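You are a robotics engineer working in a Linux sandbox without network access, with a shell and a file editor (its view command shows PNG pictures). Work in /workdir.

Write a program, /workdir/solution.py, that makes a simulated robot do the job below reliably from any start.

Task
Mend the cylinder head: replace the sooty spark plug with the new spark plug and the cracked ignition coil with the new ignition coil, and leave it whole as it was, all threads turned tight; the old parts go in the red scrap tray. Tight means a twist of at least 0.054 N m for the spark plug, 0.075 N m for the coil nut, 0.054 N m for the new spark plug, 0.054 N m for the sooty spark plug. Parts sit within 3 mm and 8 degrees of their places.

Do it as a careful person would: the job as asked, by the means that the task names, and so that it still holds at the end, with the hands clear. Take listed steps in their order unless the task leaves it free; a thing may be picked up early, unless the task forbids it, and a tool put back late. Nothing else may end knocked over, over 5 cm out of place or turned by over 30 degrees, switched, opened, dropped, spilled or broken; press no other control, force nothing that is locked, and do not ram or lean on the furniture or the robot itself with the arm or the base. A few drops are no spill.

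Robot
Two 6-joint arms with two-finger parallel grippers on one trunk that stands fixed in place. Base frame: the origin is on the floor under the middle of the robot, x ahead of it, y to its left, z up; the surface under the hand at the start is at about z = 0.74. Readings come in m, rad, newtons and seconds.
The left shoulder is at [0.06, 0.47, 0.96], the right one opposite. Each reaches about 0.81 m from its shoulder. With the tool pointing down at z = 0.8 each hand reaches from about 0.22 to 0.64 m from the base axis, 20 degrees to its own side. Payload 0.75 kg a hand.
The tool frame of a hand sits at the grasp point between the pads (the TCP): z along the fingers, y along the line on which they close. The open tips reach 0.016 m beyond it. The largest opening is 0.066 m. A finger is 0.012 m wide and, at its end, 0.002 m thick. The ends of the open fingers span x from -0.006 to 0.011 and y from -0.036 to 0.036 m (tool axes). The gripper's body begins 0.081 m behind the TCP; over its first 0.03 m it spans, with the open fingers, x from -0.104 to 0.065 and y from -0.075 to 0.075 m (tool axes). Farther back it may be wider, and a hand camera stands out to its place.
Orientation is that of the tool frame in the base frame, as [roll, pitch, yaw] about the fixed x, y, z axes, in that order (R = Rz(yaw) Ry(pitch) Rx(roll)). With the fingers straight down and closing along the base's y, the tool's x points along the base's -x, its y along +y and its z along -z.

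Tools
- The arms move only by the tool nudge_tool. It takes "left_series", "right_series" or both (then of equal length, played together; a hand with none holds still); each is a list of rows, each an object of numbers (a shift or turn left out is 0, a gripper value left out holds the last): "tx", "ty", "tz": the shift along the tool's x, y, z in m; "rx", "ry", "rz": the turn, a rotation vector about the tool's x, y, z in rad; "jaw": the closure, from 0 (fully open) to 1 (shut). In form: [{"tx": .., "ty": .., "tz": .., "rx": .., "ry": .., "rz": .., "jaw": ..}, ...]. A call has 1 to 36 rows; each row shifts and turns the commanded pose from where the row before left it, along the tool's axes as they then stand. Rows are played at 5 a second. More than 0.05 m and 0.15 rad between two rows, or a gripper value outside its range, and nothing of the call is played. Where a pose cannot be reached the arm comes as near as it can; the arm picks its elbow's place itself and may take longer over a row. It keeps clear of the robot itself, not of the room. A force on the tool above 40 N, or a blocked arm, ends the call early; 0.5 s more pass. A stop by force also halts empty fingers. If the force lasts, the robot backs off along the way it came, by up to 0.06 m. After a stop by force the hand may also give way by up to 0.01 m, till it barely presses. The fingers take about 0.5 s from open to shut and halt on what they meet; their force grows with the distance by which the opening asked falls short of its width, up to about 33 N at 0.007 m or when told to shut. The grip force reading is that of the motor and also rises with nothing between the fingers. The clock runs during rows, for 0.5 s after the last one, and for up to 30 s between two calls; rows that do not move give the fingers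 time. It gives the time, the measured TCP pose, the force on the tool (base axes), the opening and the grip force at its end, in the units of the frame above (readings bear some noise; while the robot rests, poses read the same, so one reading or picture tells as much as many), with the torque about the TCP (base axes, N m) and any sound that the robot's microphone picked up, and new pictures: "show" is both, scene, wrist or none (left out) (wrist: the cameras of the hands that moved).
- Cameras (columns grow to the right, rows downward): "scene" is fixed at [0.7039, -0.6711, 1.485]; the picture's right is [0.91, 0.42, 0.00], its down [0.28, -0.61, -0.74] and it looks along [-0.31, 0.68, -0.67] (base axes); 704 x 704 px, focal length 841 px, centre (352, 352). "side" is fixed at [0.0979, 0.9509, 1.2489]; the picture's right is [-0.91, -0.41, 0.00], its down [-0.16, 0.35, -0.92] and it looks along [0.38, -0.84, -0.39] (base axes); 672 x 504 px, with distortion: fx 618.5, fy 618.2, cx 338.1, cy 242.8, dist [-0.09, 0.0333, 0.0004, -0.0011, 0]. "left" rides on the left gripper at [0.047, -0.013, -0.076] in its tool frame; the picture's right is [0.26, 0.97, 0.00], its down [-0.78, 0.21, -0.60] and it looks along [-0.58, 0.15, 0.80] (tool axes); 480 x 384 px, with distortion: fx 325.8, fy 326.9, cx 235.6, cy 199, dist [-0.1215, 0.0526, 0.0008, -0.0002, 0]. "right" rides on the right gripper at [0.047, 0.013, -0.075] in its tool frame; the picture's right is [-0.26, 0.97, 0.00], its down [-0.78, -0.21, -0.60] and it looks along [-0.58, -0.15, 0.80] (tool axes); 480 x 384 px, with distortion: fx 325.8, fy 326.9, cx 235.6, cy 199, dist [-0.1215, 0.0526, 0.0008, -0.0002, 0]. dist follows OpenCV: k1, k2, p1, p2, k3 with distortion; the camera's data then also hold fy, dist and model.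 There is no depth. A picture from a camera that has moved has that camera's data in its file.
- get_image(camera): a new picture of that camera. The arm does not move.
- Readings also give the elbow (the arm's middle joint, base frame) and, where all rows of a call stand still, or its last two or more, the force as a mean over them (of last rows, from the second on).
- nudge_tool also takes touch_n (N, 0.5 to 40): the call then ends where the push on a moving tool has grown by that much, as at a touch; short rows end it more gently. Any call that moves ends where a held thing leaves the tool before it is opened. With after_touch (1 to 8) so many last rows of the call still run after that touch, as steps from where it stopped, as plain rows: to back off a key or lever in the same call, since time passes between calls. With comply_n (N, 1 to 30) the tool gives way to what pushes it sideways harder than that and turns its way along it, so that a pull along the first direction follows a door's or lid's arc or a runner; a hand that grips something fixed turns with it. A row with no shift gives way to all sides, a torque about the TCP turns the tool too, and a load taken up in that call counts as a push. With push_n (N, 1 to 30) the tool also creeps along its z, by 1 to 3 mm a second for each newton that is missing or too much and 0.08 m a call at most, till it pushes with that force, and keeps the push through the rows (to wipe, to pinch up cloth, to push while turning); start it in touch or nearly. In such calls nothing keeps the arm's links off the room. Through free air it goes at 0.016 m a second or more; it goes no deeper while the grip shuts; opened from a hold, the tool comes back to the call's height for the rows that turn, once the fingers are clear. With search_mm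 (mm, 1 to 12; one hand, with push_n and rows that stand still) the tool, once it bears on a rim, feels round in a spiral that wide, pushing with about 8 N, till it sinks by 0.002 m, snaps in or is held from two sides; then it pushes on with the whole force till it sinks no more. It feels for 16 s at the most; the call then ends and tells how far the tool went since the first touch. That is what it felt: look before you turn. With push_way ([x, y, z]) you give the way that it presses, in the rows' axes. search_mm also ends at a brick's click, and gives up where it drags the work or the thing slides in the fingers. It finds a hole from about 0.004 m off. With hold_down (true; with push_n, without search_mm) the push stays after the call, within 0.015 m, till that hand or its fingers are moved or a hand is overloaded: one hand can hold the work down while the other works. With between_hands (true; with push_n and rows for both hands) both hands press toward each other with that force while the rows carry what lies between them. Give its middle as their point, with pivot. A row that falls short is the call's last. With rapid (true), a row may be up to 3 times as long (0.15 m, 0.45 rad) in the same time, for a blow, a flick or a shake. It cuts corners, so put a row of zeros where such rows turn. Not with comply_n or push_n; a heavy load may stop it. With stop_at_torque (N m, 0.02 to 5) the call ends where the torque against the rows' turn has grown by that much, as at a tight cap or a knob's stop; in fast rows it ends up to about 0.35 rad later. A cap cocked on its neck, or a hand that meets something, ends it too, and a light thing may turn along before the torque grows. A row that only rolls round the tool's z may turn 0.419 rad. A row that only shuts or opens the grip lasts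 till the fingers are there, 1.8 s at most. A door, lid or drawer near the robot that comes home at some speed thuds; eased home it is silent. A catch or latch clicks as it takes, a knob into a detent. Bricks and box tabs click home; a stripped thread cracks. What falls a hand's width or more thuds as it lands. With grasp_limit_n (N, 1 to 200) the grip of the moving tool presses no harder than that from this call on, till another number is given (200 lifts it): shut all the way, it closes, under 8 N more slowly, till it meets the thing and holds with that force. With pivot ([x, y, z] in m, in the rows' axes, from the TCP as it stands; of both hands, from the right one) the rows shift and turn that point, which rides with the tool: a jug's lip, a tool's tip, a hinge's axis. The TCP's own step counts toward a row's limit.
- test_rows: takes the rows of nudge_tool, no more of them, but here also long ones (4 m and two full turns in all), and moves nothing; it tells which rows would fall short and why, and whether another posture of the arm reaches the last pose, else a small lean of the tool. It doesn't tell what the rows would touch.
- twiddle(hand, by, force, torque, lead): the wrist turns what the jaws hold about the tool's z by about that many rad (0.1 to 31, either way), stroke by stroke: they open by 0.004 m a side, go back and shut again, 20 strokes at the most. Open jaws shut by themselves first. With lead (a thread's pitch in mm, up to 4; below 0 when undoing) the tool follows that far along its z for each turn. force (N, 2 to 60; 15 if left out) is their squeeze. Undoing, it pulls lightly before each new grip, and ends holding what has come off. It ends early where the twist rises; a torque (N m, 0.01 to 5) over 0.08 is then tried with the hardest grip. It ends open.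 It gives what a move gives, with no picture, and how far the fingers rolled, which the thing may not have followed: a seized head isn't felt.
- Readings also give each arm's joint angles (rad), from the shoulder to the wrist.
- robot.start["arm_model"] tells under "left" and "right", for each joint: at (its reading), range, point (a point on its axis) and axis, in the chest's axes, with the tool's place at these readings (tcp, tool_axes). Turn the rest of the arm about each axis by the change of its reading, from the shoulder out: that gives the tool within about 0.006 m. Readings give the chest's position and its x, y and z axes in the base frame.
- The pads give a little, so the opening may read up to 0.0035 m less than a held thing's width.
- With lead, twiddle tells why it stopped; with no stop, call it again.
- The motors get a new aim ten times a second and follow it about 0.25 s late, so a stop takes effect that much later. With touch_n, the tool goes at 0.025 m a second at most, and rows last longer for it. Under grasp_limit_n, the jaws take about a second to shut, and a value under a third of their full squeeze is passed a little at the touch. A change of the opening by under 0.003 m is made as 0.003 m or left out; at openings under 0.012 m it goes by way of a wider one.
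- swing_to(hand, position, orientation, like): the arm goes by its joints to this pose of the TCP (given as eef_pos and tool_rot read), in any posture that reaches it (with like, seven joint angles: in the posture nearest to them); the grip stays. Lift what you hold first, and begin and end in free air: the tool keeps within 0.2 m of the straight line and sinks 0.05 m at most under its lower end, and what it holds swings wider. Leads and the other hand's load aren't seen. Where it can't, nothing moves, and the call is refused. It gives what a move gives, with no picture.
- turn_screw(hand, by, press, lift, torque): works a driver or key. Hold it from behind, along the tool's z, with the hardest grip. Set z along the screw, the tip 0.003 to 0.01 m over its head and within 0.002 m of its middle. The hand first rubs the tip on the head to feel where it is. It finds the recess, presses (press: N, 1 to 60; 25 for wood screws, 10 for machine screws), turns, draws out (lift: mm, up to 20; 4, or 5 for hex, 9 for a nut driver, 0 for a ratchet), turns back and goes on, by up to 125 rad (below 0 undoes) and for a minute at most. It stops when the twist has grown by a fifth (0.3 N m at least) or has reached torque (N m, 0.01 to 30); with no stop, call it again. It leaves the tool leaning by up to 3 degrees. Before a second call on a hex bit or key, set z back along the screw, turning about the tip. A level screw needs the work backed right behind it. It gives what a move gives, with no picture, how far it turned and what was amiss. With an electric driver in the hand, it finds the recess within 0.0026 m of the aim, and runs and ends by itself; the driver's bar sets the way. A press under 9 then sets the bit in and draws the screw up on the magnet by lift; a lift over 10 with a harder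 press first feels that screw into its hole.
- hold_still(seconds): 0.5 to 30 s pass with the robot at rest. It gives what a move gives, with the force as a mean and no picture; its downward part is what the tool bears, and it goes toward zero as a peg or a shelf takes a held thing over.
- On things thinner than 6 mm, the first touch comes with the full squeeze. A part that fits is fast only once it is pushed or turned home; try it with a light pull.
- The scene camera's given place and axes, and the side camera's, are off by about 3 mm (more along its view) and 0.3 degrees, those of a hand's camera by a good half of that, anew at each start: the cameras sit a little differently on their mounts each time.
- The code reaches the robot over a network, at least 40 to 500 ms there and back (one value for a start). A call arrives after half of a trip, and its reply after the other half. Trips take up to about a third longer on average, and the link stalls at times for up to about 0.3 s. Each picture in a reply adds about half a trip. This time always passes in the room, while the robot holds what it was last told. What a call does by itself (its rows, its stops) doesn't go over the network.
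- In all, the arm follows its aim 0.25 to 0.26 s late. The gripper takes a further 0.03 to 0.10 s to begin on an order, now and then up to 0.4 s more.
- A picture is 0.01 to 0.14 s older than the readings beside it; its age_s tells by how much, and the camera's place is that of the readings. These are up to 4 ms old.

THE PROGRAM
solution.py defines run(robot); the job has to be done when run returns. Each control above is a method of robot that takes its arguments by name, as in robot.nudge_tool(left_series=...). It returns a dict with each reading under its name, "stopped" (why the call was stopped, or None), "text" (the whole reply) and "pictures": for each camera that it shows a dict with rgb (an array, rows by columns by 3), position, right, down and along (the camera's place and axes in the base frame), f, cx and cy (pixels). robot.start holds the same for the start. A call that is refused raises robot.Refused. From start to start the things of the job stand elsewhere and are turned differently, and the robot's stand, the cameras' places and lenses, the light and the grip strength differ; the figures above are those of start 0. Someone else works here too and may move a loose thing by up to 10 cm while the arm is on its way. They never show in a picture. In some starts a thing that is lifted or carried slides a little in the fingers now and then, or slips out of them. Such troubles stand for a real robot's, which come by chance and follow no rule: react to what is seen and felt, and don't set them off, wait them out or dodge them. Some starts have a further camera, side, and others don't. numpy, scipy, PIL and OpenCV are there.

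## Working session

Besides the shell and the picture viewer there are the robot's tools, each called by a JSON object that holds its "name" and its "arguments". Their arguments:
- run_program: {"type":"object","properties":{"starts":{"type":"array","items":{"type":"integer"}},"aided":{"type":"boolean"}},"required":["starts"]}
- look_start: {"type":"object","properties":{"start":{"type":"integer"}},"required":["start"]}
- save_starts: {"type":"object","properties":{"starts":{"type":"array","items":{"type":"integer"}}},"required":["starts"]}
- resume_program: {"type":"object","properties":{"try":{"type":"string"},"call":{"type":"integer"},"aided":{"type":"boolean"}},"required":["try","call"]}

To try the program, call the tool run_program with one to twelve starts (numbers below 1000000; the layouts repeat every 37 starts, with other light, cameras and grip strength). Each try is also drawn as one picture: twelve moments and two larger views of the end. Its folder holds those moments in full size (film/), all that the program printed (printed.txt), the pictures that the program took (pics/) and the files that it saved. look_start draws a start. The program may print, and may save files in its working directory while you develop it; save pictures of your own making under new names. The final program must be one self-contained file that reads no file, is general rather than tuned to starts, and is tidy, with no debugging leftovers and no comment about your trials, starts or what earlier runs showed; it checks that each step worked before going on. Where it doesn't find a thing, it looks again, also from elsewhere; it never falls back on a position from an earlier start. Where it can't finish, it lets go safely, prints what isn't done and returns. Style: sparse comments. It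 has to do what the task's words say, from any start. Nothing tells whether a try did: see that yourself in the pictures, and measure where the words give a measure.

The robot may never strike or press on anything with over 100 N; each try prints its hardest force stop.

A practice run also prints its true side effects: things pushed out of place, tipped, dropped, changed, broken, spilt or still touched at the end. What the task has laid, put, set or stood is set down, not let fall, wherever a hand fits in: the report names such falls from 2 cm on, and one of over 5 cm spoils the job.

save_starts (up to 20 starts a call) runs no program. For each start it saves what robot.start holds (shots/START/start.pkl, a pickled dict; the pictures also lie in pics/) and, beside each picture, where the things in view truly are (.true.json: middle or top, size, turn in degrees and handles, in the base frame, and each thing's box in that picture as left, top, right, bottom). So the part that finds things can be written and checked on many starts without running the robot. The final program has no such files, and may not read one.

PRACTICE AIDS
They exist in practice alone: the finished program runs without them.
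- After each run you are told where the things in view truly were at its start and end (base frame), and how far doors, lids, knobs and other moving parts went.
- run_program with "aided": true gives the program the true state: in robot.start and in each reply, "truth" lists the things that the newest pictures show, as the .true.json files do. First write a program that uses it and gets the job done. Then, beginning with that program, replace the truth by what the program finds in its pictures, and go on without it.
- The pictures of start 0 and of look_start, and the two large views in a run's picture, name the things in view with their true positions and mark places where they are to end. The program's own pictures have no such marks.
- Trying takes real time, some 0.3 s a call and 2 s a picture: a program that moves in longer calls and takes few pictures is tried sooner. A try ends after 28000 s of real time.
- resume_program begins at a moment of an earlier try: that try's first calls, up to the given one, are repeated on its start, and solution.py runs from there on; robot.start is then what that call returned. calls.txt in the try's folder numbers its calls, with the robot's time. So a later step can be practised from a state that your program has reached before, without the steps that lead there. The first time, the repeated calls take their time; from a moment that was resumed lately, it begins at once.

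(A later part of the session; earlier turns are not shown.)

{"name": "run_program", "arguments": {"starts": [7013,7014,7015,7016,7017,7018,7019,7020,7021,7022,7023,7024]}}

```text
start 7013: the program ran to its end; ended at 693 s after 285 calls; force stops 0; side effects: none; picture: runs/026_start7013/film.png
truly, at the start (base frame, m): cylinder head middle [0.405, -0.055, 0.814], turned -90.0 degrees; spark plug middle [0.383, 0.027, 0.834], turned -90.0 degrees; ignition coil middle [0.378, 0.024, 0.871], turned -90.0 degrees; coil nut middle [0.352, 0.005, 0.886], turned -90.0 degrees; spark plug middle [0.383, -0.055, 0.834], turned -90.0 degrees; ignition coil middle [0.378, -0.058, 0.871], turned -90.0 degrees; coil nut middle [0.352, -0.077, 0.886], turned -90.0 degrees; new spark plug middle [0.387, -0.237, 0.781], turned -77.0 degrees; new ignition coil middle [0.396, -0.303, 0.778], turned -77.0 degrees; coil nut middle [0.352, -0.159, 0.886], turned -90.0 degrees; sooty spark plug middle [0.383, -0.137, 0.834], turned -90.0 degrees; cracked ignition coil middle [0.378, -0.14, 0.871], turned -90.0 degrees; red scrap tray top [0.34, 0.225, 0.744], turned -90.0 degrees; red scrap tray middle [0.34, 0.225, 0.755], turned -90.0 degrees; spares block middle [0.394, -0.272, 0.754], turned -77.0 degrees; leaflet middle [0.622, 0.136, 0.873], turned -81.0 degrees
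truly, at the end (base frame, m): cylinder head middle [0.405, -0.055, 0.814], turned -90.0 degrees; spark plug middle [0.383, 0.027, 0.834], turned -90.0 degrees; ignition coil middle [0.378, 0.024, 0.871], turned -90.0 degrees; coil nut middle [0.352, 0.005, 0.886], turned -90.0 degrees; spark plug middle [0.383, -0.055, 0.834], turned -90.0 degrees; ignition coil middle [0.378, -0.058, 0.871], turned -90.0 degrees; coil nut middle [0.352, -0.077, 0.886], turned -90.0 degrees; new spark plug middle [0.383, -0.137, 0.834], turned -29.0 degrees; new ignition coil middle [0.378, -0.14, 0.871], turned -90.0 degrees; coil nut middle [0.352, -0.159, 0.886], turned -54.0 degrees; sooty spark plug middle [0.337, 0.186, 0.751], turned 44.0 degrees; cracked ignition coil middle [0.342, 0.261, 0.76], turned -128.0 degrees; red scrap tray top [0.339, 0.224, 0.744], turned -90.0 degrees; spares block middle [0.393, -0.273, 0.754], turned -78.0 degrees; red scrap tray middle [0.339, 0.224, 0.755], turned -90.0 degrees
Done: the new spark plug and coil are fitted, the threads are tight, and the old parts lie in the tray.

start 7014: the program ran to its end; ended at 781 s after 304 calls; force stops 1, the hardest at 40 N; side effects: none; picture: runs/026_start7014/film.png
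truly, at the start (base frame, m): cylinder head middle [0.405, -0.055, 0.814], turned -90.0 degrees; spark plug middle [0.383, 0.027, 0.834], turned -90.0 degrees; ignition coil middle [0.378, 0.024, 0.871], turned -90.0 degrees; coil nut middle [0.352, 0.005, 0.886], turned -90.0 degrees; spark plug middle [0.383, -0.055, 0.834], turned -90.0 degrees; ignition coil middle [0.378, -0.058, 0.871], turned -90.0 degrees; coil nut middle [0.352, -0.077, 0.886], turned -90.0 degrees; new spark plug middle [0.433, -0.245, 0.781], turned -95.0 degrees; new ignition coil middle [0.423, -0.311, 0.778], turned -95.0 degrees; coil nut middle [0.352, -0.159, 0.886], turned -90.0 degrees; sooty spark plug middle [0.383, -0.137, 0.834], turned -90.0 degrees; cracked ignition coil middle [0.378, -0.14, 0.871], turned -90.0 degrees; red scrap tray top [0.34, 0.225, 0.744], turned -90.0 degrees; spares block middle [0.43, -0.281, 0.754], turned -95.0 degrees; red scrap tray middle [0.34, 0.225, 0.755], turned -90.0 degrees
truly, at the end (base frame, m): cylinder head middle [0.405, -0.055, 0.814], turned -90.0 degrees; spark plug middle [0.383, 0.027, 0.834], turned -90.0 degrees; ignition coil middle [0.378, 0.024, 0.871], turned -90.0 degrees; coil nut middle [0.352, 0.005, 0.886], turned -90.0 degrees; spark plug middle [0.383, -0.055, 0.834], turned -90.0 degrees; ignition coil middle [0.378, -0.058, 0.871], turned -90.0 degrees; coil nut middle [0.352, -0.077, 0.886], turned -90.0 degrees; new spark plug middle [0.383, -0.137, 0.834], turned -55.0 degrees; new ignition coil middle [0.378, -0.14, 0.871], turned -90.0 degrees; coil nut middle [0.352, -0.159, 0.886], turned -78.0 degrees; sooty spark plug middle [0.345, 0.19, 0.751], turned 45.0 degrees; cracked ignition coil middle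 [0.345, 0.259, 0.76], turned -127.0 degrees; red scrap tray top [0.34, 0.225, 0.744], turned -90.0 degrees; spares block middle [0.428, -0.283, 0.754], turned -95.0 degrees; red scrap tray middle [0.34, 0.225, 0.755], turned -90.0 degrees; leaflet middle [0.629, 0.258, 0.873], turned -90.0 degrees
Done: the new spark plug and coil are fitted, the threads are tight, and the old parts lie in the tray.

start 7015: the program ran to its end; ended at 723 s after 298 calls; force stops 0; side effects: none; picture: runs/026_start7015/film.png
truly, at the start (base frame, m): cylinder head middle [0.405, -0.105, 0.814], turned -90.0 degrees; spark plug middle [0.383, -0.023, 0.834], turned -90.0 degrees; ignition coil middle [0.378, -0.026, 0.871], turned -90.0 degrees; coil nut middle [0.352, -0.045, 0.886], turned -90.0 degrees; spark plug middle [0.383, -0.105, 0.834], turned -90.0 degrees; ignition coil middle [0.378, -0.108, 0.871], turned -90.0 degrees; coil nut middle [0.352, -0.127, 0.886], turned -90.0 degrees; new spark plug middle [0.329, -0.334, 0.781], turned -69.0 degrees; new ignition coil middle [0.349, -0.398, 0.778], turned -69.0 degrees; coil nut middle [0.352, -0.209, 0.886], turned -90.0 degrees; sooty spark plug middle [0.383, -0.187, 0.834], turned -90.0 degrees; cracked ignition coil middle [0.378, -0.19, 0.871], turned -90.0 degrees; red scrap tray top [0.34, 0.175, 0.744], turned -90.0 degrees; spares block middle [0.342, -0.368, 0.754], turned -69.0 degrees; red scrap tray middle [0.34, 0.175, 0.755], turned -90.0 degrees; leaflet middle [0.599, 0.184, 0.873], turned -74.0 degrees
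truly, at the end (base frame, m): cylinder head middle [0.405, -0.105, 0.814], turned -90.0 degrees; spark plug middle [0.383, -0.023, 0.834], turned -90.0 degrees; ignition coil middle [0.378, -0.026, 0.871], turned -90.0 degrees; coil nut middle [0.352, -0.045, 0.886], turned -90.0 degrees; spark plug middle [0.383, -0.105, 0.834], turned -90.0 degrees; ignition coil middle [0.378, -0.108, 0.871], turned -90.0 degrees; coil nut middle [0.352, -0.127, 0.886], turned -90.0 degrees; new spark plug middle [0.383, -0.187, 0.834], turned -28.0 degrees; new ignition coil middle [0.378, -0.19, 0.871], turned -90.0 degrees; coil nut middle [0.352, -0.209, 0.886], turned -63.0 degrees; sooty spark plug middle [0.347, 0.15, 0.751], turned 47.0 degrees; cracked ignition coil middle [0.341, 0.214, 0.76], turned -133.0 degrees; red scrap tray top [0.34, 0.175, 0.744], turned -90.0 degrees; spares block middle [0.34, -0.368, 0.754], turned -68.0 degrees; red scrap tray middle [0.34, 0.175, 0.755], turned -90.0 degrees; leaflet middle [0.599, 0.184, 0.873], turned -74.0 degrees
Done: the new spark plug and coil are fitted, the threads are tight, and the old parts lie in the tray.

start 7016: the program ran to its end; ended at 684 s after 286 calls; force stops 0; side effects: none; picture: runs/026_start7016/film.png
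truly, at the start (base frame, m): cylinder head middle [0.505, -0.055, 0.814], turned -90.0 degrees; spark plug middle [0.483, 0.027, 0.834], turned -90.0 degrees; ignition coil middle [0.478, 0.024, 0.871], turned -90.0 degrees; coil nut middle [0.452, 0.005, 0.886], turned -90.0 degrees; spark plug middle [0.483, -0.055, 0.834], turned -90.0 degrees; ignition coil middle [0.478, -0.058, 0.871], turned -90.0 degrees; coil nut middle [0.452, -0.077, 0.886], turned -90.0 degrees; new spark plug middle [0.331, -0.17, 0.781], turned -98.0 degrees; new ignition coil middle [0.317, -0.235, 0.778], turned -98.0 degrees; coil nut middle [0.452, -0.159, 0.886], turned -90.0 degrees; sooty spark plug middle [0.483, -0.137, 0.834], turned -90.0 degrees; cracked ignition coil middle [0.478, -0.14, 0.871], turned -90.0 degrees; red scrap tray top [0.44, 0.225, 0.744], turned -90.0 degrees; spares block middle [0.326, -0.206, 0.754], turned -98.0 degrees; red scrap tray middle [0.44, 0.225, 0.755], turned -90.0 degrees
truly, at the end (base frame, m): cylinder head middle [0.505, -0.055, 0.814], turned -90.0 degrees; spark plug middle [0.483, 0.027, 0.834], turned -90.0 degrees; ignition coil middle [0.478, 0.024, 0.871], turned -90.0 degrees; coil nut middle [0.452, 0.005, 0.886], turned -90.0 degrees; spark plug middle [0.483, -0.055, 0.834], turned -90.0 degrees; ignition coil middle [0.478, -0.058, 0.871], turned -90.0 degrees; coil nut middle [0.452, -0.077, 0.886], turned -90.0 degrees; new spark plug middle [0.483, -0.137, 0.834], turned -58.0 degrees; new ignition coil middle [0.478, -0.14, 0.871], turned -90.0 degrees; coil nut middle [0.452, -0.159, 0.886], turned -62.0 degrees; sooty spark plug middle [0.442, 0.192, 0.751], turned 53.0 degrees; cracked ignition coil middle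 [0.443, 0.262, 0.76], turned -119.0 degrees; red scrap tray top [0.44, 0.225, 0.744], turned -90.0 degrees; spares block middle [0.326, -0.206, 0.754], turned -98.0 degrees; red scrap tray middle [0.44, 0.225, 0.755], turned -90.0 degrees
Done: the new spark plug and coil are fitted, the threads are tight, and the old parts lie in the tray.

start 7017: the program ran to its end; ended at 723 s after 310 calls; force stops 0; side effects: none; picture: runs/026_start7017/film.png
truly, at the start (base frame, m): cylinder head middle [0.455, -0.005, 0.814], turned -90.0 degrees; spark plug middle [0.433, 0.077, 0.834], turned -90.0 degrees; ignition coil middle [0.428, 0.074, 0.871], turned -90.0 degrees; coil nut middle [0.402, 0.055, 0.886], turned -90.0 degrees; spark plug middle [0.433, -0.005, 0.834], turned -90.0 degrees; ignition coil middle [0.428, -0.008, 0.871], turned -90.0 degrees; coil nut middle [0.402, -0.027, 0.886], turned -90.0 degrees; new spark plug middle [0.42, -0.241, 0.781], turned -62.0 degrees; new ignition coil middle [0.447, -0.303, 0.778], turned -62.0 degrees; coil nut middle [0.402, -0.109, 0.886], turned -90.0 degrees; sooty spark plug middle [0.433, -0.087, 0.834], turned -90.0 degrees; cracked ignition coil middle [0.428, -0.09, 0.871], turned -90.0 degrees; red scrap tray top [0.39, 0.275, 0.744], turned -90.0 degrees; red scrap tray middle [0.39, 0.275, 0.755], turned -90.0 degrees; spares block middle [0.437, -0.273, 0.754], turned -62.0 degrees; leaflet middle [0.662, 0.243, 0.873], turned -81.0 degrees
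truly, at the end (base frame, m): cylinder head middle [0.455, -0.005, 0.814], turned -90.0 degrees; spark plug middle [0.433, 0.077, 0.834], turned -90.0 degrees; ignition coil middle [0.428, 0.074, 0.871], turned -90.0 degrees; coil nut middle [0.402, 0.055, 0.886], turned -90.0 degrees; spark plug middle [0.433, -0.005, 0.834], turned -90.0 degrees; ignition coil middle [0.428, -0.008, 0.871], turned -90.0 degrees; coil nut middle [0.402, -0.027, 0.886], turned -90.0 degrees; new spark plug middle [0.433, -0.087, 0.834], turned -14.0 degrees; new ignition coil middle [0.428, -0.09, 0.871], turned -89.0 degrees; coil nut middle [0.402, -0.109, 0.886], turned -62.0 degrees; sooty spark plug middle [0.392, 0.237, 0.751], turned 41.0 degrees; cracked ignition coil middle [0.392, 0.309, 0.76], turned -116.0 degrees; red scrap tray top [0.39, 0.275, 0.744], turned -90.0 degrees; red scrap tray middle [0.39, 0.275, 0.755], turned -90.0 degrees; spares block middle [0.436, -0.274, 0.754], turned -62.0 degrees; leaflet middle [0.662, 0.243, 0.873], turned -81.0 degrees
Done: the new spark plug and coil are fitted, the threads are tight, and the old parts lie in the tray.

start 7018: the program ran to its end; ended at 807 s after 318 calls; force stops 0; side effects: none; picture: runs/026_start7018/film.png
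truly, at the start (base frame, m): cylinder head middle [0.405, -0.055, 0.814], turned -90.0 degrees; spark plug middle [0.383, 0.027, 0.834], turned -90.0 degrees; ignition coil middle [0.378, 0.024, 0.871], turned -90.0 degrees; coil nut middle [0.352, 0.005, 0.886], turned -90.0 degrees; spark plug middle [0.383, -0.055, 0.834], turned -90.0 degrees; ignition coil middle [0.378, -0.058, 0.871], turned -90.0 degrees; coil nut middle [0.352, -0.077, 0.886], turned -90.0 degrees; new spark plug middle [0.363, -0.315, 0.781], turned -57.0 degrees; new ignition coil middle [0.394, -0.374, 0.778], turned -57.0 degrees; coil nut middle [0.352, -0.159, 0.886], turned -90.0 degrees; sooty spark plug middle [0.383, -0.137, 0.834], turned -90.0 degrees; cracked ignition coil middle [0.378, -0.14, 0.871], turned -90.0 degrees; red scrap tray top [0.34, 0.225, 0.744], turned -90.0 degrees; red scrap tray middle [0.34, 0.225, 0.755], turned -90.0 degrees; spares block middle [0.382, -0.346, 0.754], turned -57.0 degrees
truly, at the end (base frame, m): cylinder head middle [0.405, -0.055, 0.814], turned -90.0 degrees; spark plug middle [0.383, 0.027, 0.834], turned -90.0 degrees; ignition coil middle [0.378, 0.024, 0.871], turned -90.0 degrees; coil nut middle [0.352, 0.005, 0.886], turned -90.0 degrees; spark plug middle [0.383, -0.055, 0.834], turned -90.0 degrees; ignition coil middle [0.378, -0.058, 0.871], turned -90.0 degrees; coil nut middle [0.352, -0.077, 0.886], turned -90.0 degrees; new spark plug middle [0.383, -0.137, 0.834], turned -8.0 degrees; new ignition coil middle [0.378, -0.14, 0.871], turned -90.0 degrees; sooty spark plug middle [0.341, 0.189, 0.751], turned 45.0 degrees; cracked ignition coil middle [0.342, 0.263, 0.76], turned -126.0 degrees; red scrap tray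 top [0.339, 0.224, 0.744], turned -90.0 degrees; spares block middle [0.375, -0.346, 0.754], turned -58.0 degrees; red scrap tray middle [0.339, 0.224, 0.755], turned -90.0 degrees; leaflet middle [0.642, 0.315, 0.873], turned -91.0 degrees
Mishap: the new ignition coil slipped out of the fingers
Done: the new spark plug and coil are fitted, the threads are tight, and the old parts lie in the tray.

start 7019: the program ran to its end; ended at 725 s after 304 calls; force stops 0; side effects: none; picture: runs/026_start7019/film.png
truly, at the start (base frame, m): cylinder head middle [0.505, -0.155, 0.814], turned -90.0 degrees; spark plug middle [0.483, -0.073, 0.834], turned -90.0 degrees; ignition coil middle [0.478, -0.076, 0.871], turned -90.0 degrees; coil nut middle [0.452, -0.095, 0.886], turned -90.0 degrees; spark plug middle [0.483, -0.155, 0.834], turned -90.0 degrees; ignition coil middle [0.478, -0.158, 0.871], turned -90.0 degrees; coil nut middle [0.452, -0.177, 0.886], turned -90.0 degrees; new spark plug middle [0.358, -0.245, 0.781], turned -102.0 degrees; new ignition coil middle [0.34, -0.309, 0.778], turned -102.0 degrees; coil nut middle [0.452, -0.259, 0.886], turned -90.0 degrees; sooty spark plug middle [0.483, -0.237, 0.834], turned -90.0 degrees; cracked ignition coil middle [0.478, -0.24, 0.871], turned -90.0 degrees; red scrap tray top [0.44, 0.125, 0.744], turned -90.0 degrees; red scrap tray middle [0.44, 0.125, 0.755], turned -90.0 degrees; spares block middle [0.351, -0.28, 0.754], turned -102.0 degrees
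truly, at the end (base frame, m): cylinder head middle [0.505, -0.155, 0.814], turned -90.0 degrees; spark plug middle [0.483, -0.073, 0.834], turned -90.0 degrees; ignition coil middle [0.478, -0.076, 0.871], turned -90.0 degrees; coil nut middle [0.452, -0.095, 0.886], turned -90.0 degrees; spark plug middle [0.483, -0.155, 0.834], turned -90.0 degrees; ignition coil middle [0.478, -0.158, 0.871], turned -90.0 degrees; coil nut middle [0.452, -0.177, 0.886], turned -90.0 degrees; new spark plug middle [0.483, -0.237, 0.834], turned -75.0 degrees; new ignition coil middle [0.478, -0.24, 0.871], turned -90.0 degrees; coil nut middle [0.452, -0.259, 0.886], turned -62.0 degrees; sooty spark plug middle [0.445, 0.097, 0.751], turned 46.0 degrees; cracked ignition coil middle [0.443, 0.168, 0.76], turned -129.0 degrees; red scrap tray top [0.44, 0.125, 0.744], turned -90.0 degrees; spares block middle [0.349, -0.281, 0.754], turned -102.0 degrees
Done: the new spark plug and coil are fitted, the threads are tight, and the old parts lie in the tray.

start 7020: the program ran to its end; ended at 752 s after 269 calls; force stops 0; side effects: none; picture: runs/026_start7020/film.png
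truly, at the start (base frame, m): cylinder head middle [0.405, -0.055, 0.814], turned -90.0 degrees; spark plug middle [0.383, 0.027, 0.834], turned -90.0 degrees; ignition coil middle [0.378, 0.024, 0.871], turned -90.0 degrees; coil nut middle [0.352, 0.005, 0.886], turned -90.0 degrees; spark plug middle [0.383, -0.055, 0.834], turned -90.0 degrees; ignition coil middle [0.378, -0.058, 0.871], turned -90.0 degrees; coil nut middle [0.352, -0.077, 0.886], turned -90.0 degrees; new spark plug middle [0.494, -0.269, 0.781], turned -128.0 degrees; new ignition coil middle [0.45, -0.319, 0.778], turned -128.0 degrees; coil nut middle [0.352, -0.159, 0.886], turned -90.0 degrees; sooty spark plug middle [0.383, -0.137, 0.834], turned -90.0 degrees; cracked ignition coil middle [0.378, -0.14, 0.871], turned -90.0 degrees; red scrap tray top [0.34, 0.225, 0.744], turned -90.0 degrees; red scrap tray middle [0.34, 0.225, 0.755], turned -90.0 degrees; spares block middle [0.472, -0.298, 0.754], turned -128.0 degrees; leaflet middle [0.625, 0.177, 0.873], turned -79.0 degrees
truly, at the end (base frame, m): cylinder head middle [0.405, -0.055, 0.814], turned -90.0 degrees; ignition coil middle [0.378, 0.024, 0.871], turned -90.0 degrees; coil nut middle [0.352, 0.005, 0.886], turned -90.0 degrees; spark plug middle [0.383, -0.055, 0.834], turned -90.0 degrees; ignition coil middle [0.378, -0.058, 0.871], turned -90.0 degrees; coil nut middle [0.352, -0.077, 0.886], turned -90.0 degrees; new spark plug middle [0.383, -0.137, 0.834], turned -81.0 degrees; new ignition coil middle [0.378, -0.14, 0.871], turned -89.0 degrees; coil nut middle [0.352, -0.159, 0.886], turned 2.0 degrees; sooty spark plug middle [0.342, 0.188, 0.751], turned 46.0 degrees; cracked ignition coil middle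 [0.342, 0.261, 0.76], turned -126.0 degrees; red scrap tray top [0.339, 0.224, 0.744], turned -90.0 degrees; spares block middle [0.471, -0.298, 0.754], turned -128.0 degrees; red scrap tray middle [0.339, 0.224, 0.755], turned -90.0 degrees
Done: the new spark plug and coil are fitted, the threads are tight, and the old parts lie in the tray.

start 7021: the program ran to its end; ended at 410 s after 142 calls; force stops 0; side effects: none; picture: runs/026_start7021/film.png
truly, at the start (base frame, m): cylinder head middle [0.505, -0.055, 0.814], turned -90.0 degrees; spark plug middle [0.483, 0.027, 0.834], turned -90.0 degrees; ignition coil middle [0.478, 0.024, 0.871], turned -90.0 degrees; coil nut middle [0.452, 0.005, 0.886], turned -90.0 degrees; spark plug middle [0.483, -0.055, 0.834], turned -90.0 degrees; ignition coil middle [0.478, -0.058, 0.871], turned -90.0 degrees; coil nut middle [0.452, -0.077, 0.886], turned -90.0 degrees; new spark plug middle [0.412, -0.259, 0.781], turned -66.0 degrees; new ignition coil middle [0.434, -0.322, 0.778], turned -66.0 degrees; coil nut middle [0.452, -0.159, 0.886], turned -90.0 degrees; sooty spark plug middle [0.483, -0.137, 0.834], turned -90.0 degrees; cracked ignition coil middle [0.478, -0.14, 0.871], turned -90.0 degrees; red scrap tray top [0.44, 0.225, 0.744], turned -90.0 degrees; red scrap tray middle [0.44, 0.225, 0.755], turned -90.0 degrees; spares block middle [0.426, -0.292, 0.754], turned -66.0 degrees
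truly, at the end (base frame, m): cylinder head middle [0.505, -0.055, 0.814], turned -90.0 degrees; spark plug middle [0.483, 0.027, 0.834], turned -90.0 degrees; ignition coil middle [0.478, 0.024, 0.871], turned -90.0 degrees; coil nut middle [0.452, 0.005, 0.886], turned -90.0 degrees; spark plug middle [0.483, -0.055, 0.834], turned -90.0 degrees; ignition coil middle [0.478, -0.058, 0.871], turned -90.0 degrees; coil nut middle [0.452, -0.077, 0.886], turned -90.0 degrees; new spark plug middle [0.412, -0.259, 0.781], turned -66.0 degrees; new ignition coil middle [0.434, -0.322, 0.778], turned -66.0 degrees; coil nut middle [0.465, -0.431, 0.745], turned 64.0 degrees; sooty spark plug middle [0.483, -0.137, 0.834], turned -88.0 degrees; cracked ignition coil middle [0.482, -0.139, 0.878], turned -88.0 degrees; red scrap tray top [0.44, 0.225, 0.744], turned -90.0 degrees; spares block middle [0.426, -0.292, 0.754], turned -66.0 degrees; leaflet middle [0.751, 0.14, 0.873], turned -87.0 degrees; red scrap tray middle [0.44, 0.225, 0.755], turned -90.0 degrees
Mishap: the cracked ignition coil slipped out of the fingers
Mishap: a pose is out of reach
Mishap: a pose is out of reach
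Mishap: a pose is out of reach
Mishap: a pose is out of reach
Mishap: a pose is out of reach
Mishap: a pose is out of reach
Stopped: the cracked ignition coil could not be dealt with. Not done: remove the cracked ignition coil, remove the sooty spark plug, install the new spark plug, install the new ignition coil, install the coil nut.
Mishap: a pose is out of reach
Mishap: a pose is out of reach

start 7022: the program ran to its end; ended at 690 s after 285 calls; force stops 0; side effects: none; picture: runs/026_start7022/film.png
truly, at the start (base frame, m): cylinder head middle [0.455, -0.055, 0.814], turned -90.0 degrees; spark plug middle [0.433, 0.027, 0.834], turned -90.0 degrees; ignition coil middle [0.428, 0.024, 0.871], turned -90.0 degrees; coil nut middle [0.402, 0.005, 0.886], turned -90.0 degrees; spark plug middle [0.433, -0.055, 0.834], turned -90.0 degrees; ignition coil middle [0.428, -0.058, 0.871], turned -90.0 degrees; coil nut middle [0.402, -0.077, 0.886], turned -90.0 degrees; new spark plug middle [0.42, -0.316, 0.781], turned -50.0 degrees; new ignition coil middle [0.459, -0.371, 0.778], turned -50.0 degrees; coil nut middle [0.402, -0.159, 0.886], turned -90.0 degrees; sooty spark plug middle [0.433, -0.137, 0.834], turned -90.0 degrees; cracked ignition coil middle [0.428, -0.14, 0.871], turned -90.0 degrees; red scrap tray top [0.39, 0.225, 0.744], turned -90.0 degrees; spares block middle [0.443, -0.344, 0.754], turned -50.0 degrees; red scrap tray middle [0.39, 0.225, 0.755], turned -90.0 degrees
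truly, at the end (base frame, m): cylinder head middle [0.455, -0.055, 0.814], turned -90.0 degrees; spark plug middle [0.433, 0.027, 0.834], turned -90.0 degrees; ignition coil middle [0.428, 0.024, 0.871], turned -90.0 degrees; coil nut middle [0.402, 0.005, 0.886], turned -90.0 degrees; spark plug middle [0.433, -0.055, 0.834], turned -90.0 degrees; ignition coil middle [0.428, -0.058, 0.871], turned -90.0 degrees; coil nut middle [0.402, -0.077, 0.886], turned -90.0 degrees; new spark plug middle [0.433, -0.137, 0.834], turned -7.0 degrees; new ignition coil middle [0.428, -0.14, 0.871], turned -89.0 degrees; coil nut middle [0.402, -0.159, 0.886], turned -62.0 degrees; sooty spark plug middle [0.389, 0.186, 0.751], turned 35.0 degrees; cracked ignition coil middle [0.394, 0.258, 0.76], turned -123.0 degrees; red scrap tray top [0.39, 0.225, 0.744], turned -90.0 degrees; spares block middle [0.442, -0.344, 0.754], turned -50.0 degrees; red scrap tray middle [0.39, 0.225, 0.755], turned -90.0 degrees
Done: the new spark plug and coil are fitted, the threads are tight, and the old parts lie in the tray.

start 7023: the program ran to its end; ended at 906 s after 372 calls; force stops 0; side effects: none; picture: runs/026_start7023/film.png
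truly, at the start (base frame, m): cylinder head middle [0.455, -0.005, 0.814], turned -90.0 degrees; spark plug middle [0.433, 0.077, 0.834], turned -90.0 degrees; ignition coil middle [0.428, 0.074, 0.871], turned -90.0 degrees; coil nut middle [0.402, 0.055, 0.886], turned -90.0 degrees; spark plug middle [0.433, -0.005, 0.834], turned -90.0 degrees; ignition coil middle [0.428, -0.008, 0.871], turned -90.0 degrees; coil nut middle [0.402, -0.027, 0.886], turned -90.0 degrees; new spark plug middle [0.465, -0.247, 0.781], turned -113.0 degrees; new ignition coil middle [0.434, -0.307, 0.778], turned -113.0 degrees; coil nut middle [0.402, -0.109, 0.886], turned -90.0 degrees; sooty spark plug middle [0.433, -0.087, 0.834], turned -90.0 degrees; cracked ignition coil middle [0.428, -0.09, 0.871], turned -90.0 degrees; red scrap tray top [0.39, 0.275, 0.744], turned -90.0 degrees; red scrap tray middle [0.39, 0.275, 0.755], turned -90.0 degrees; spares block middle [0.45, -0.28, 0.754], turned -113.0 degrees; leaflet middle [0.665, 0.21, 0.873], turned -82.0 degrees
truly, at the end (base frame, m): cylinder head middle [0.455, -0.005, 0.814], turned -90.0 degrees; spark plug middle [0.433, 0.077, 0.834], turned -90.0 degrees; ignition coil middle [0.428, 0.074, 0.871], turned -90.0 degrees; coil nut middle [0.402, 0.055, 0.886], turned -90.0 degrees; spark plug middle [0.433, -0.005, 0.834], turned -90.0 degrees; ignition coil middle [0.428, -0.008, 0.871], turned -90.0 degrees; coil nut middle [0.402, -0.027, 0.886], turned -90.0 degrees; new spark plug middle [0.433, -0.087, 0.834], turned -66.0 degrees; new ignition coil middle [0.428, -0.09, 0.871], turned -89.0 degrees; coil nut middle [0.402, -0.109, 0.886], turned -179.0 degrees; sooty spark plug middle [0.387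, 0.231, 0.751], turned 40.0 degrees; cracked ignition coil middle [0.388, 0.312, 0.76], turned -117.0 degrees; red scrap tray top [0.39, 0.275, 0.744], turned -90.0 degrees; red scrap tray middle [0.39, 0.275, 0.755], turned -90.0 degrees; spares block middle [0.449, -0.281, 0.754], turned -113.0 degrees
Mishap: the coil nut slipped out of the fingers
Done: the new spark plug and coil are fitted, the threads are tight, and the old parts lie in the tray.

start 7024: the program ran to its end; ended at 682 s after 277 calls; force stops 0; side effects: none; picture: runs/026_start7024/film.png
truly, at the start (base frame, m): cylinder head middle [0.405, -0.055, 0.814], turned -90.0 degrees; spark plug middle [0.383, 0.027, 0.834], turned -90.0 degrees; ignition coil middle [0.378, 0.024, 0.871], turned -90.0 degrees; coil nut middle [0.352, 0.005, 0.886], turned -90.0 degrees; spark plug middle [0.383, -0.055, 0.834], turned -90.0 degrees; ignition coil middle [0.378, -0.058, 0.871], turned -90.0 degrees; coil nut middle [0.352, -0.077, 0.886], turned -90.0 degrees; new spark plug middle [0.449, -0.273, 0.781], turned -103.0 degrees; new ignition coil middle [0.429, -0.337, 0.778], turned -103.0 degrees; coil nut middle [0.352, -0.159, 0.886], turned -90.0 degrees; sooty spark plug middle [0.383, -0.137, 0.834], turned -90.0 degrees; cracked ignition coil middle [0.378, -0.14, 0.871], turned -90.0 degrees; red scrap tray top [0.34, 0.225, 0.744], turned -90.0 degrees; red scrap tray middle [0.34, 0.225, 0.755], turned -90.0 degrees; spares block middle [0.441, -0.308, 0.754], turned -103.0 degrees; leaflet middle [0.562, 0.307, 0.873], turned -95.0 degrees
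truly, at the end (base frame, m): cylinder head middle [0.405, -0.055, 0.814], turned -90.0 degrees; spark plug middle [0.383, 0.027, 0.834], turned -90.0 degrees; ignition coil middle [0.378, 0.024, 0.871], turned -90.0 degrees; coil nut middle [0.352, 0.005, 0.886], turned -90.0 degrees; spark plug middle [0.383, -0.055, 0.834], turned -90.0 degrees; ignition coil middle [0.378, -0.058, 0.871], turned -90.0 degrees; coil nut middle [0.352, -0.077, 0.886], turned -90.0 degrees; new spark plug middle [0.383, -0.137, 0.834], turned -59.0 degrees; new ignition coil middle [0.378, -0.14, 0.871], turned -90.0 degrees; coil nut middle [0.352, -0.159, 0.886], turned 1.0 degrees; sooty spark plug middle [0.349, 0.197, 0.751], turned 51.0 degrees; cracked ignition coil middle [0.344, 0.265, 0.76], turned -128.0 degrees; red scrap tray top [0.34, 0.225, 0.744], turned -90.0 degrees; leaflet middle [0.562, 0.307, 0.873], turned -95.0 degrees; spares block middle [0.439, -0.309, 0.754], turned -103.0 degrees; red scrap tray middle [0.34, 0.225, 0.755], turned -90.0 degrees
Done: the new spark plug and coil are fitted, the threads are tight, and the old parts lie in the tray.
```

View /workdir/runs/026_start7021/film.png

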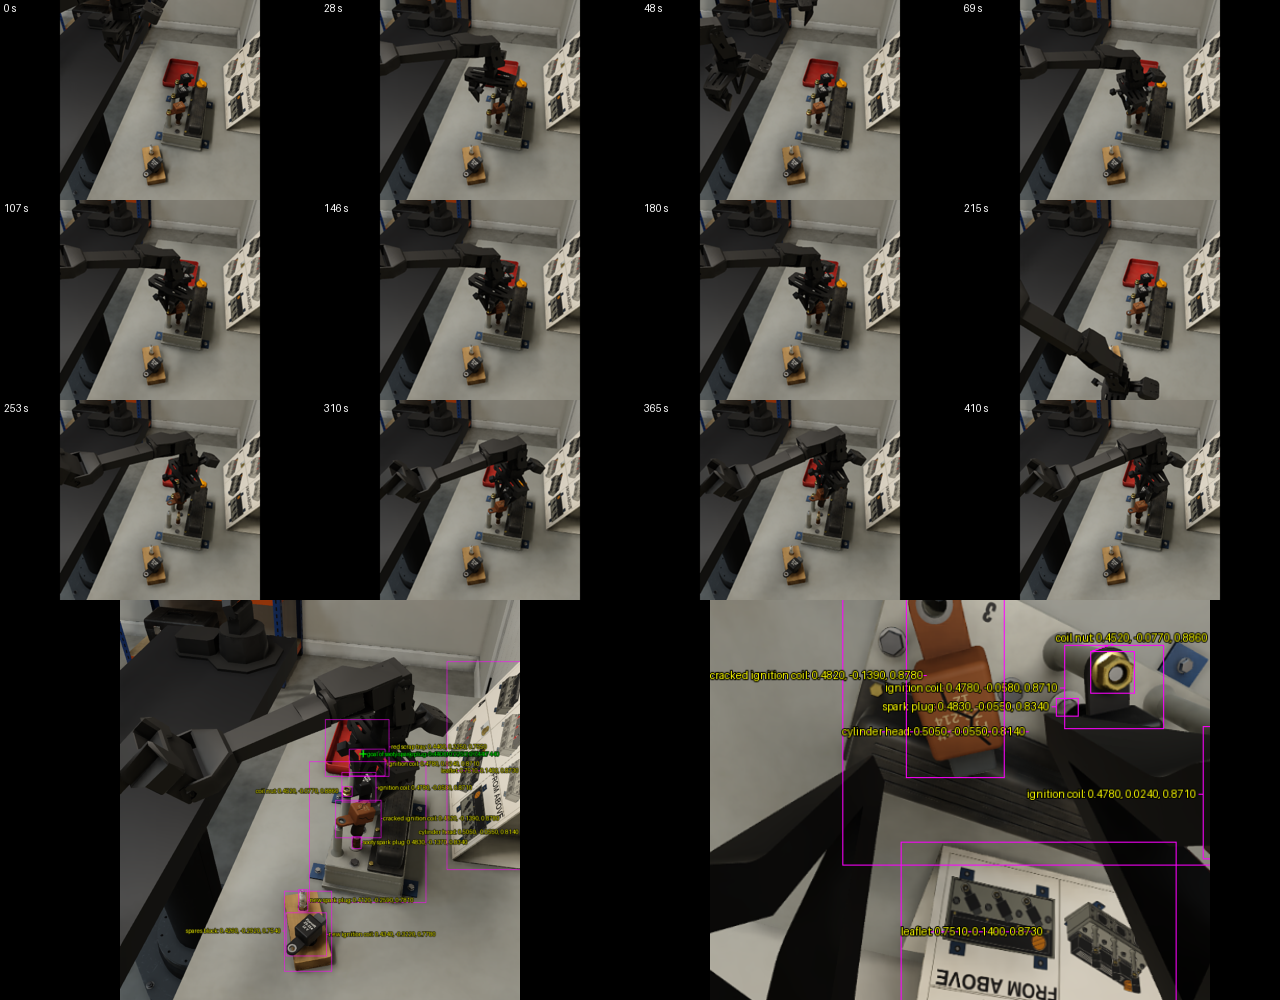

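View /workdir/runs/026_start7018/film.png

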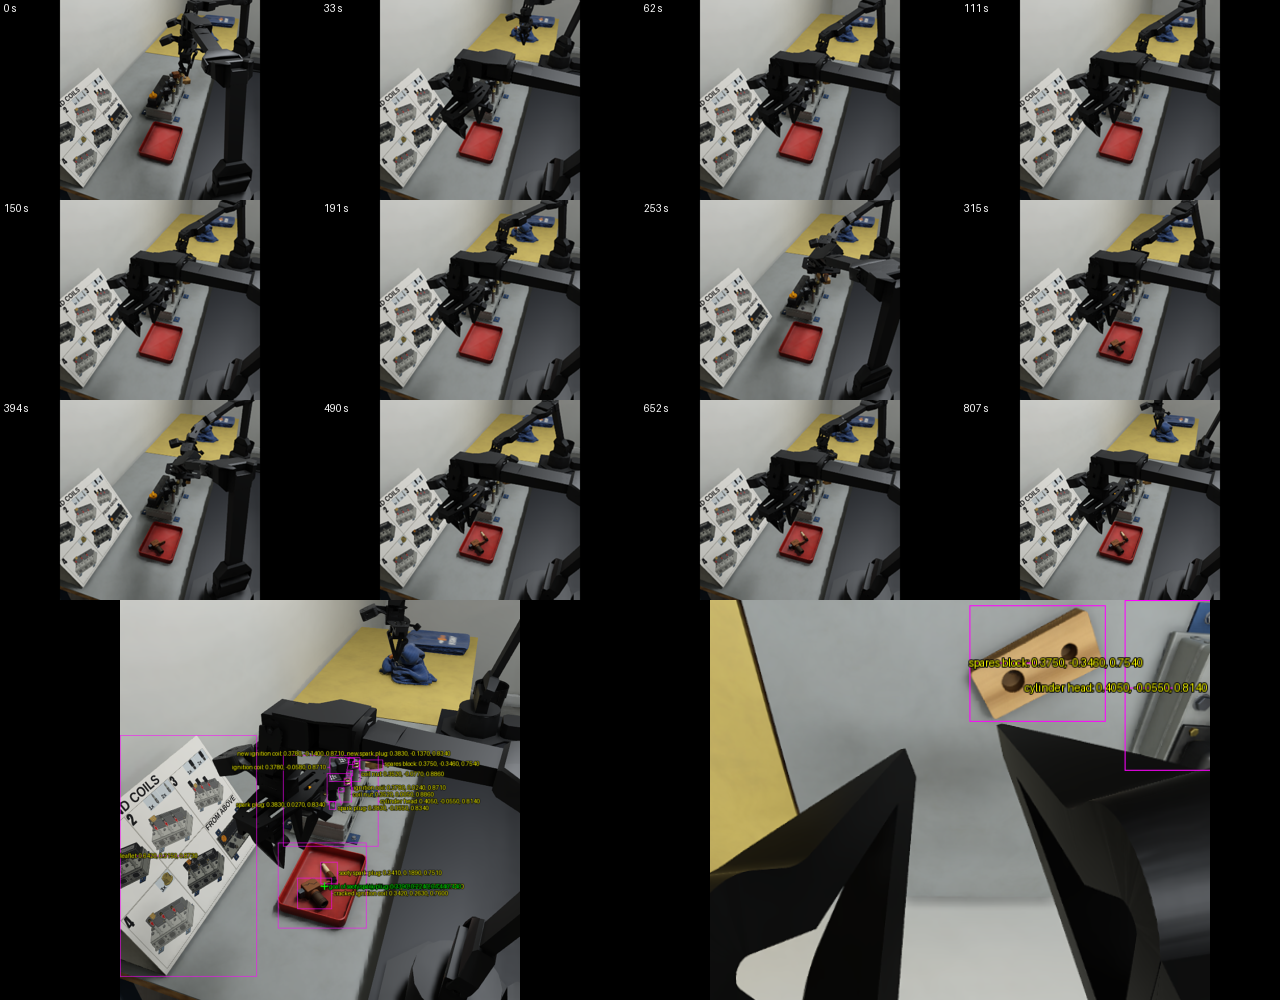

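```bash
cd /workdir && ls src dev && wc -l src/*.py && cut -c1-220 runs/026_start7021/calls.txt | sed -n 60,145p
```

```text
dev:
__pycache__
ab.py
c2.pkl
c3.pkl
c3.py
c4.py
cal.py
cal2.py
cap.py
cap_020_401d.pkl
cap_020_502d.pkl
ck.py
dr.sh
drop.py
dry.py
dry_rec.py
e1.py
e2.py
e3.py
e4.py
e5.py
errm.py
ex.py
fitb.py
fitf.py
fith.py
fitn.py
fitp.py
fric.py
fric2.py
fric3.py
fric4.py
geo.py
harness.py
he.pkl
hitems.pkl
hp.pkl
id.py
land.pkl
lay.py
lib.py
m.png
m.py
m2.png
mk.sh
model.py
mont.py
old.py
ortho.py
p1.py
p2.py
par.json
pl.py
pl2.py
pl3.py
pl4.py
rec.sh
rp.py
s.py
s2.py
sfm.pkl
sfm.py
sol017.py
sol025.py
src012
src014
src015
src017
src020
src022
src024
src025
st.py
sub.py
t1.py
t10.py
t11.py
t12.py
t13.py
t14.py
t2.py
t3.py
t4.py
t5.py
t6.py
t7.py
t8.py
t9.py
tq.py
tr.sh
util.py
v1.py
v2.py
v3.py
v4.py
v5.py
x.py
x012.py
xd.py
xp.py
xr.py
zoom.py

src:
a_vision.py
b_models.py
c_arm.py
d_survey.py
e_search.py
f_handling.py
g_job.py
  324 src/a_vision.py
  147 src/b_models.py
  430 src/c_arm.py
  207 src/d_survey.py
  197 src/e_search.py
  261 src/f_handling.py
  253 src/g_job.py
 1819 total
60 202.6 s nudge_tool
61 204.8 s nudge_tool
62 205.9 s nudge_tool
63 210.4 s nudge_tool
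64 214.6 s nudge_tool
65 217.4 s nudge_tool
66 219.4 s nudge_tool
67 221.3 s nudge_tool
68 223.3 s nudge_tool
69 225.3 s nudge_tool
70 226.5 s nudge_tool
71 227.9 s nudge_tool
72 230.7 s nudge_tool
73 236.0 s nudge_tool
74 238.2 s nudge_tool
75 240.0 s nudge_tool
76 242.4 s nudge_tool
77 244.1 s nudge_tool
78 245.9 s nudge_tool
79 247.3 s nudge_tool
80 250.3 s nudge_tool
81 252.7 s nudge_tool
82 255.1 s nudge_tool
83 256.6 s nudge_tool
84 259.0 s nudge_tool
85 260.3 s nudge_tool
86 262.9 s nudge_tool
87 264.8 s nudge_tool
88 267.0 s nudge_tool
89 275.8 s nudge_tool
90 285.5 s nudge_tool
91 293.5 s nudge_tool
92 310.0 s nudge_tool
93 312.3 s nudge_tool
94 314.9 s nudge_tool
95 316.6 s nudge_tool
96 318.4 s nudge_tool
97 320.2 s nudge_tool
98 323.2 s nudge_tool
99 325.5 s nudge_tool
100 326.8 s nudge_tool
101 329.1 s nudge_tool
102 330.9 s nudge_tool
103 332.3 s nudge_tool
104 334.9 s nudge_tool
105 336.9 s nudge_tool
106 338.3 s nudge_tool
107 340.6 s nudge_tool
108 342.6 s nudge_tool
109 343.9 s nudge_tool
110 346.5 s nudge_tool
111 348.5 s nudge_tool
112 349.9 s nudge_tool
113 352.6 s nudge_tool
114 354.8 s nudge_tool
115 356.2 s nudge_tool
116 358.7 s nudge_tool
117 360.6 s nudge_tool
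118 362.6 s nudge_tool
119 364.8 s nudge_tool
120 366.7 s nudge_tool
121 368.5 s nudge_tool
122 370.5 s nudge_tool
123 372.5 s nudge_tool
124 374.5 s nudge_tool
125 376.4 s nudge_tool
126 378.4 s nudge_tool
127 380.4 s nudge_tool
128 382.3 s nudge_tool
129 384.3 s nudge_tool
130 386.5 s nudge_tool
131 388.4 s nudge_tool
132 390.3 s nudge_tool
133 392.0 s nudge_tool
134 394.1 s nudge_tool
135 396.2 s nudge_tool
136 398.3 s nudge_tool
137 400.2 s nudge_tool
138 402.4 s nudge_tool
139 403.5 s nudge_tool
140 405.4 s nudge_tool
141 407.2 s nudge_tool
142 409.8 s nudge_tool
```

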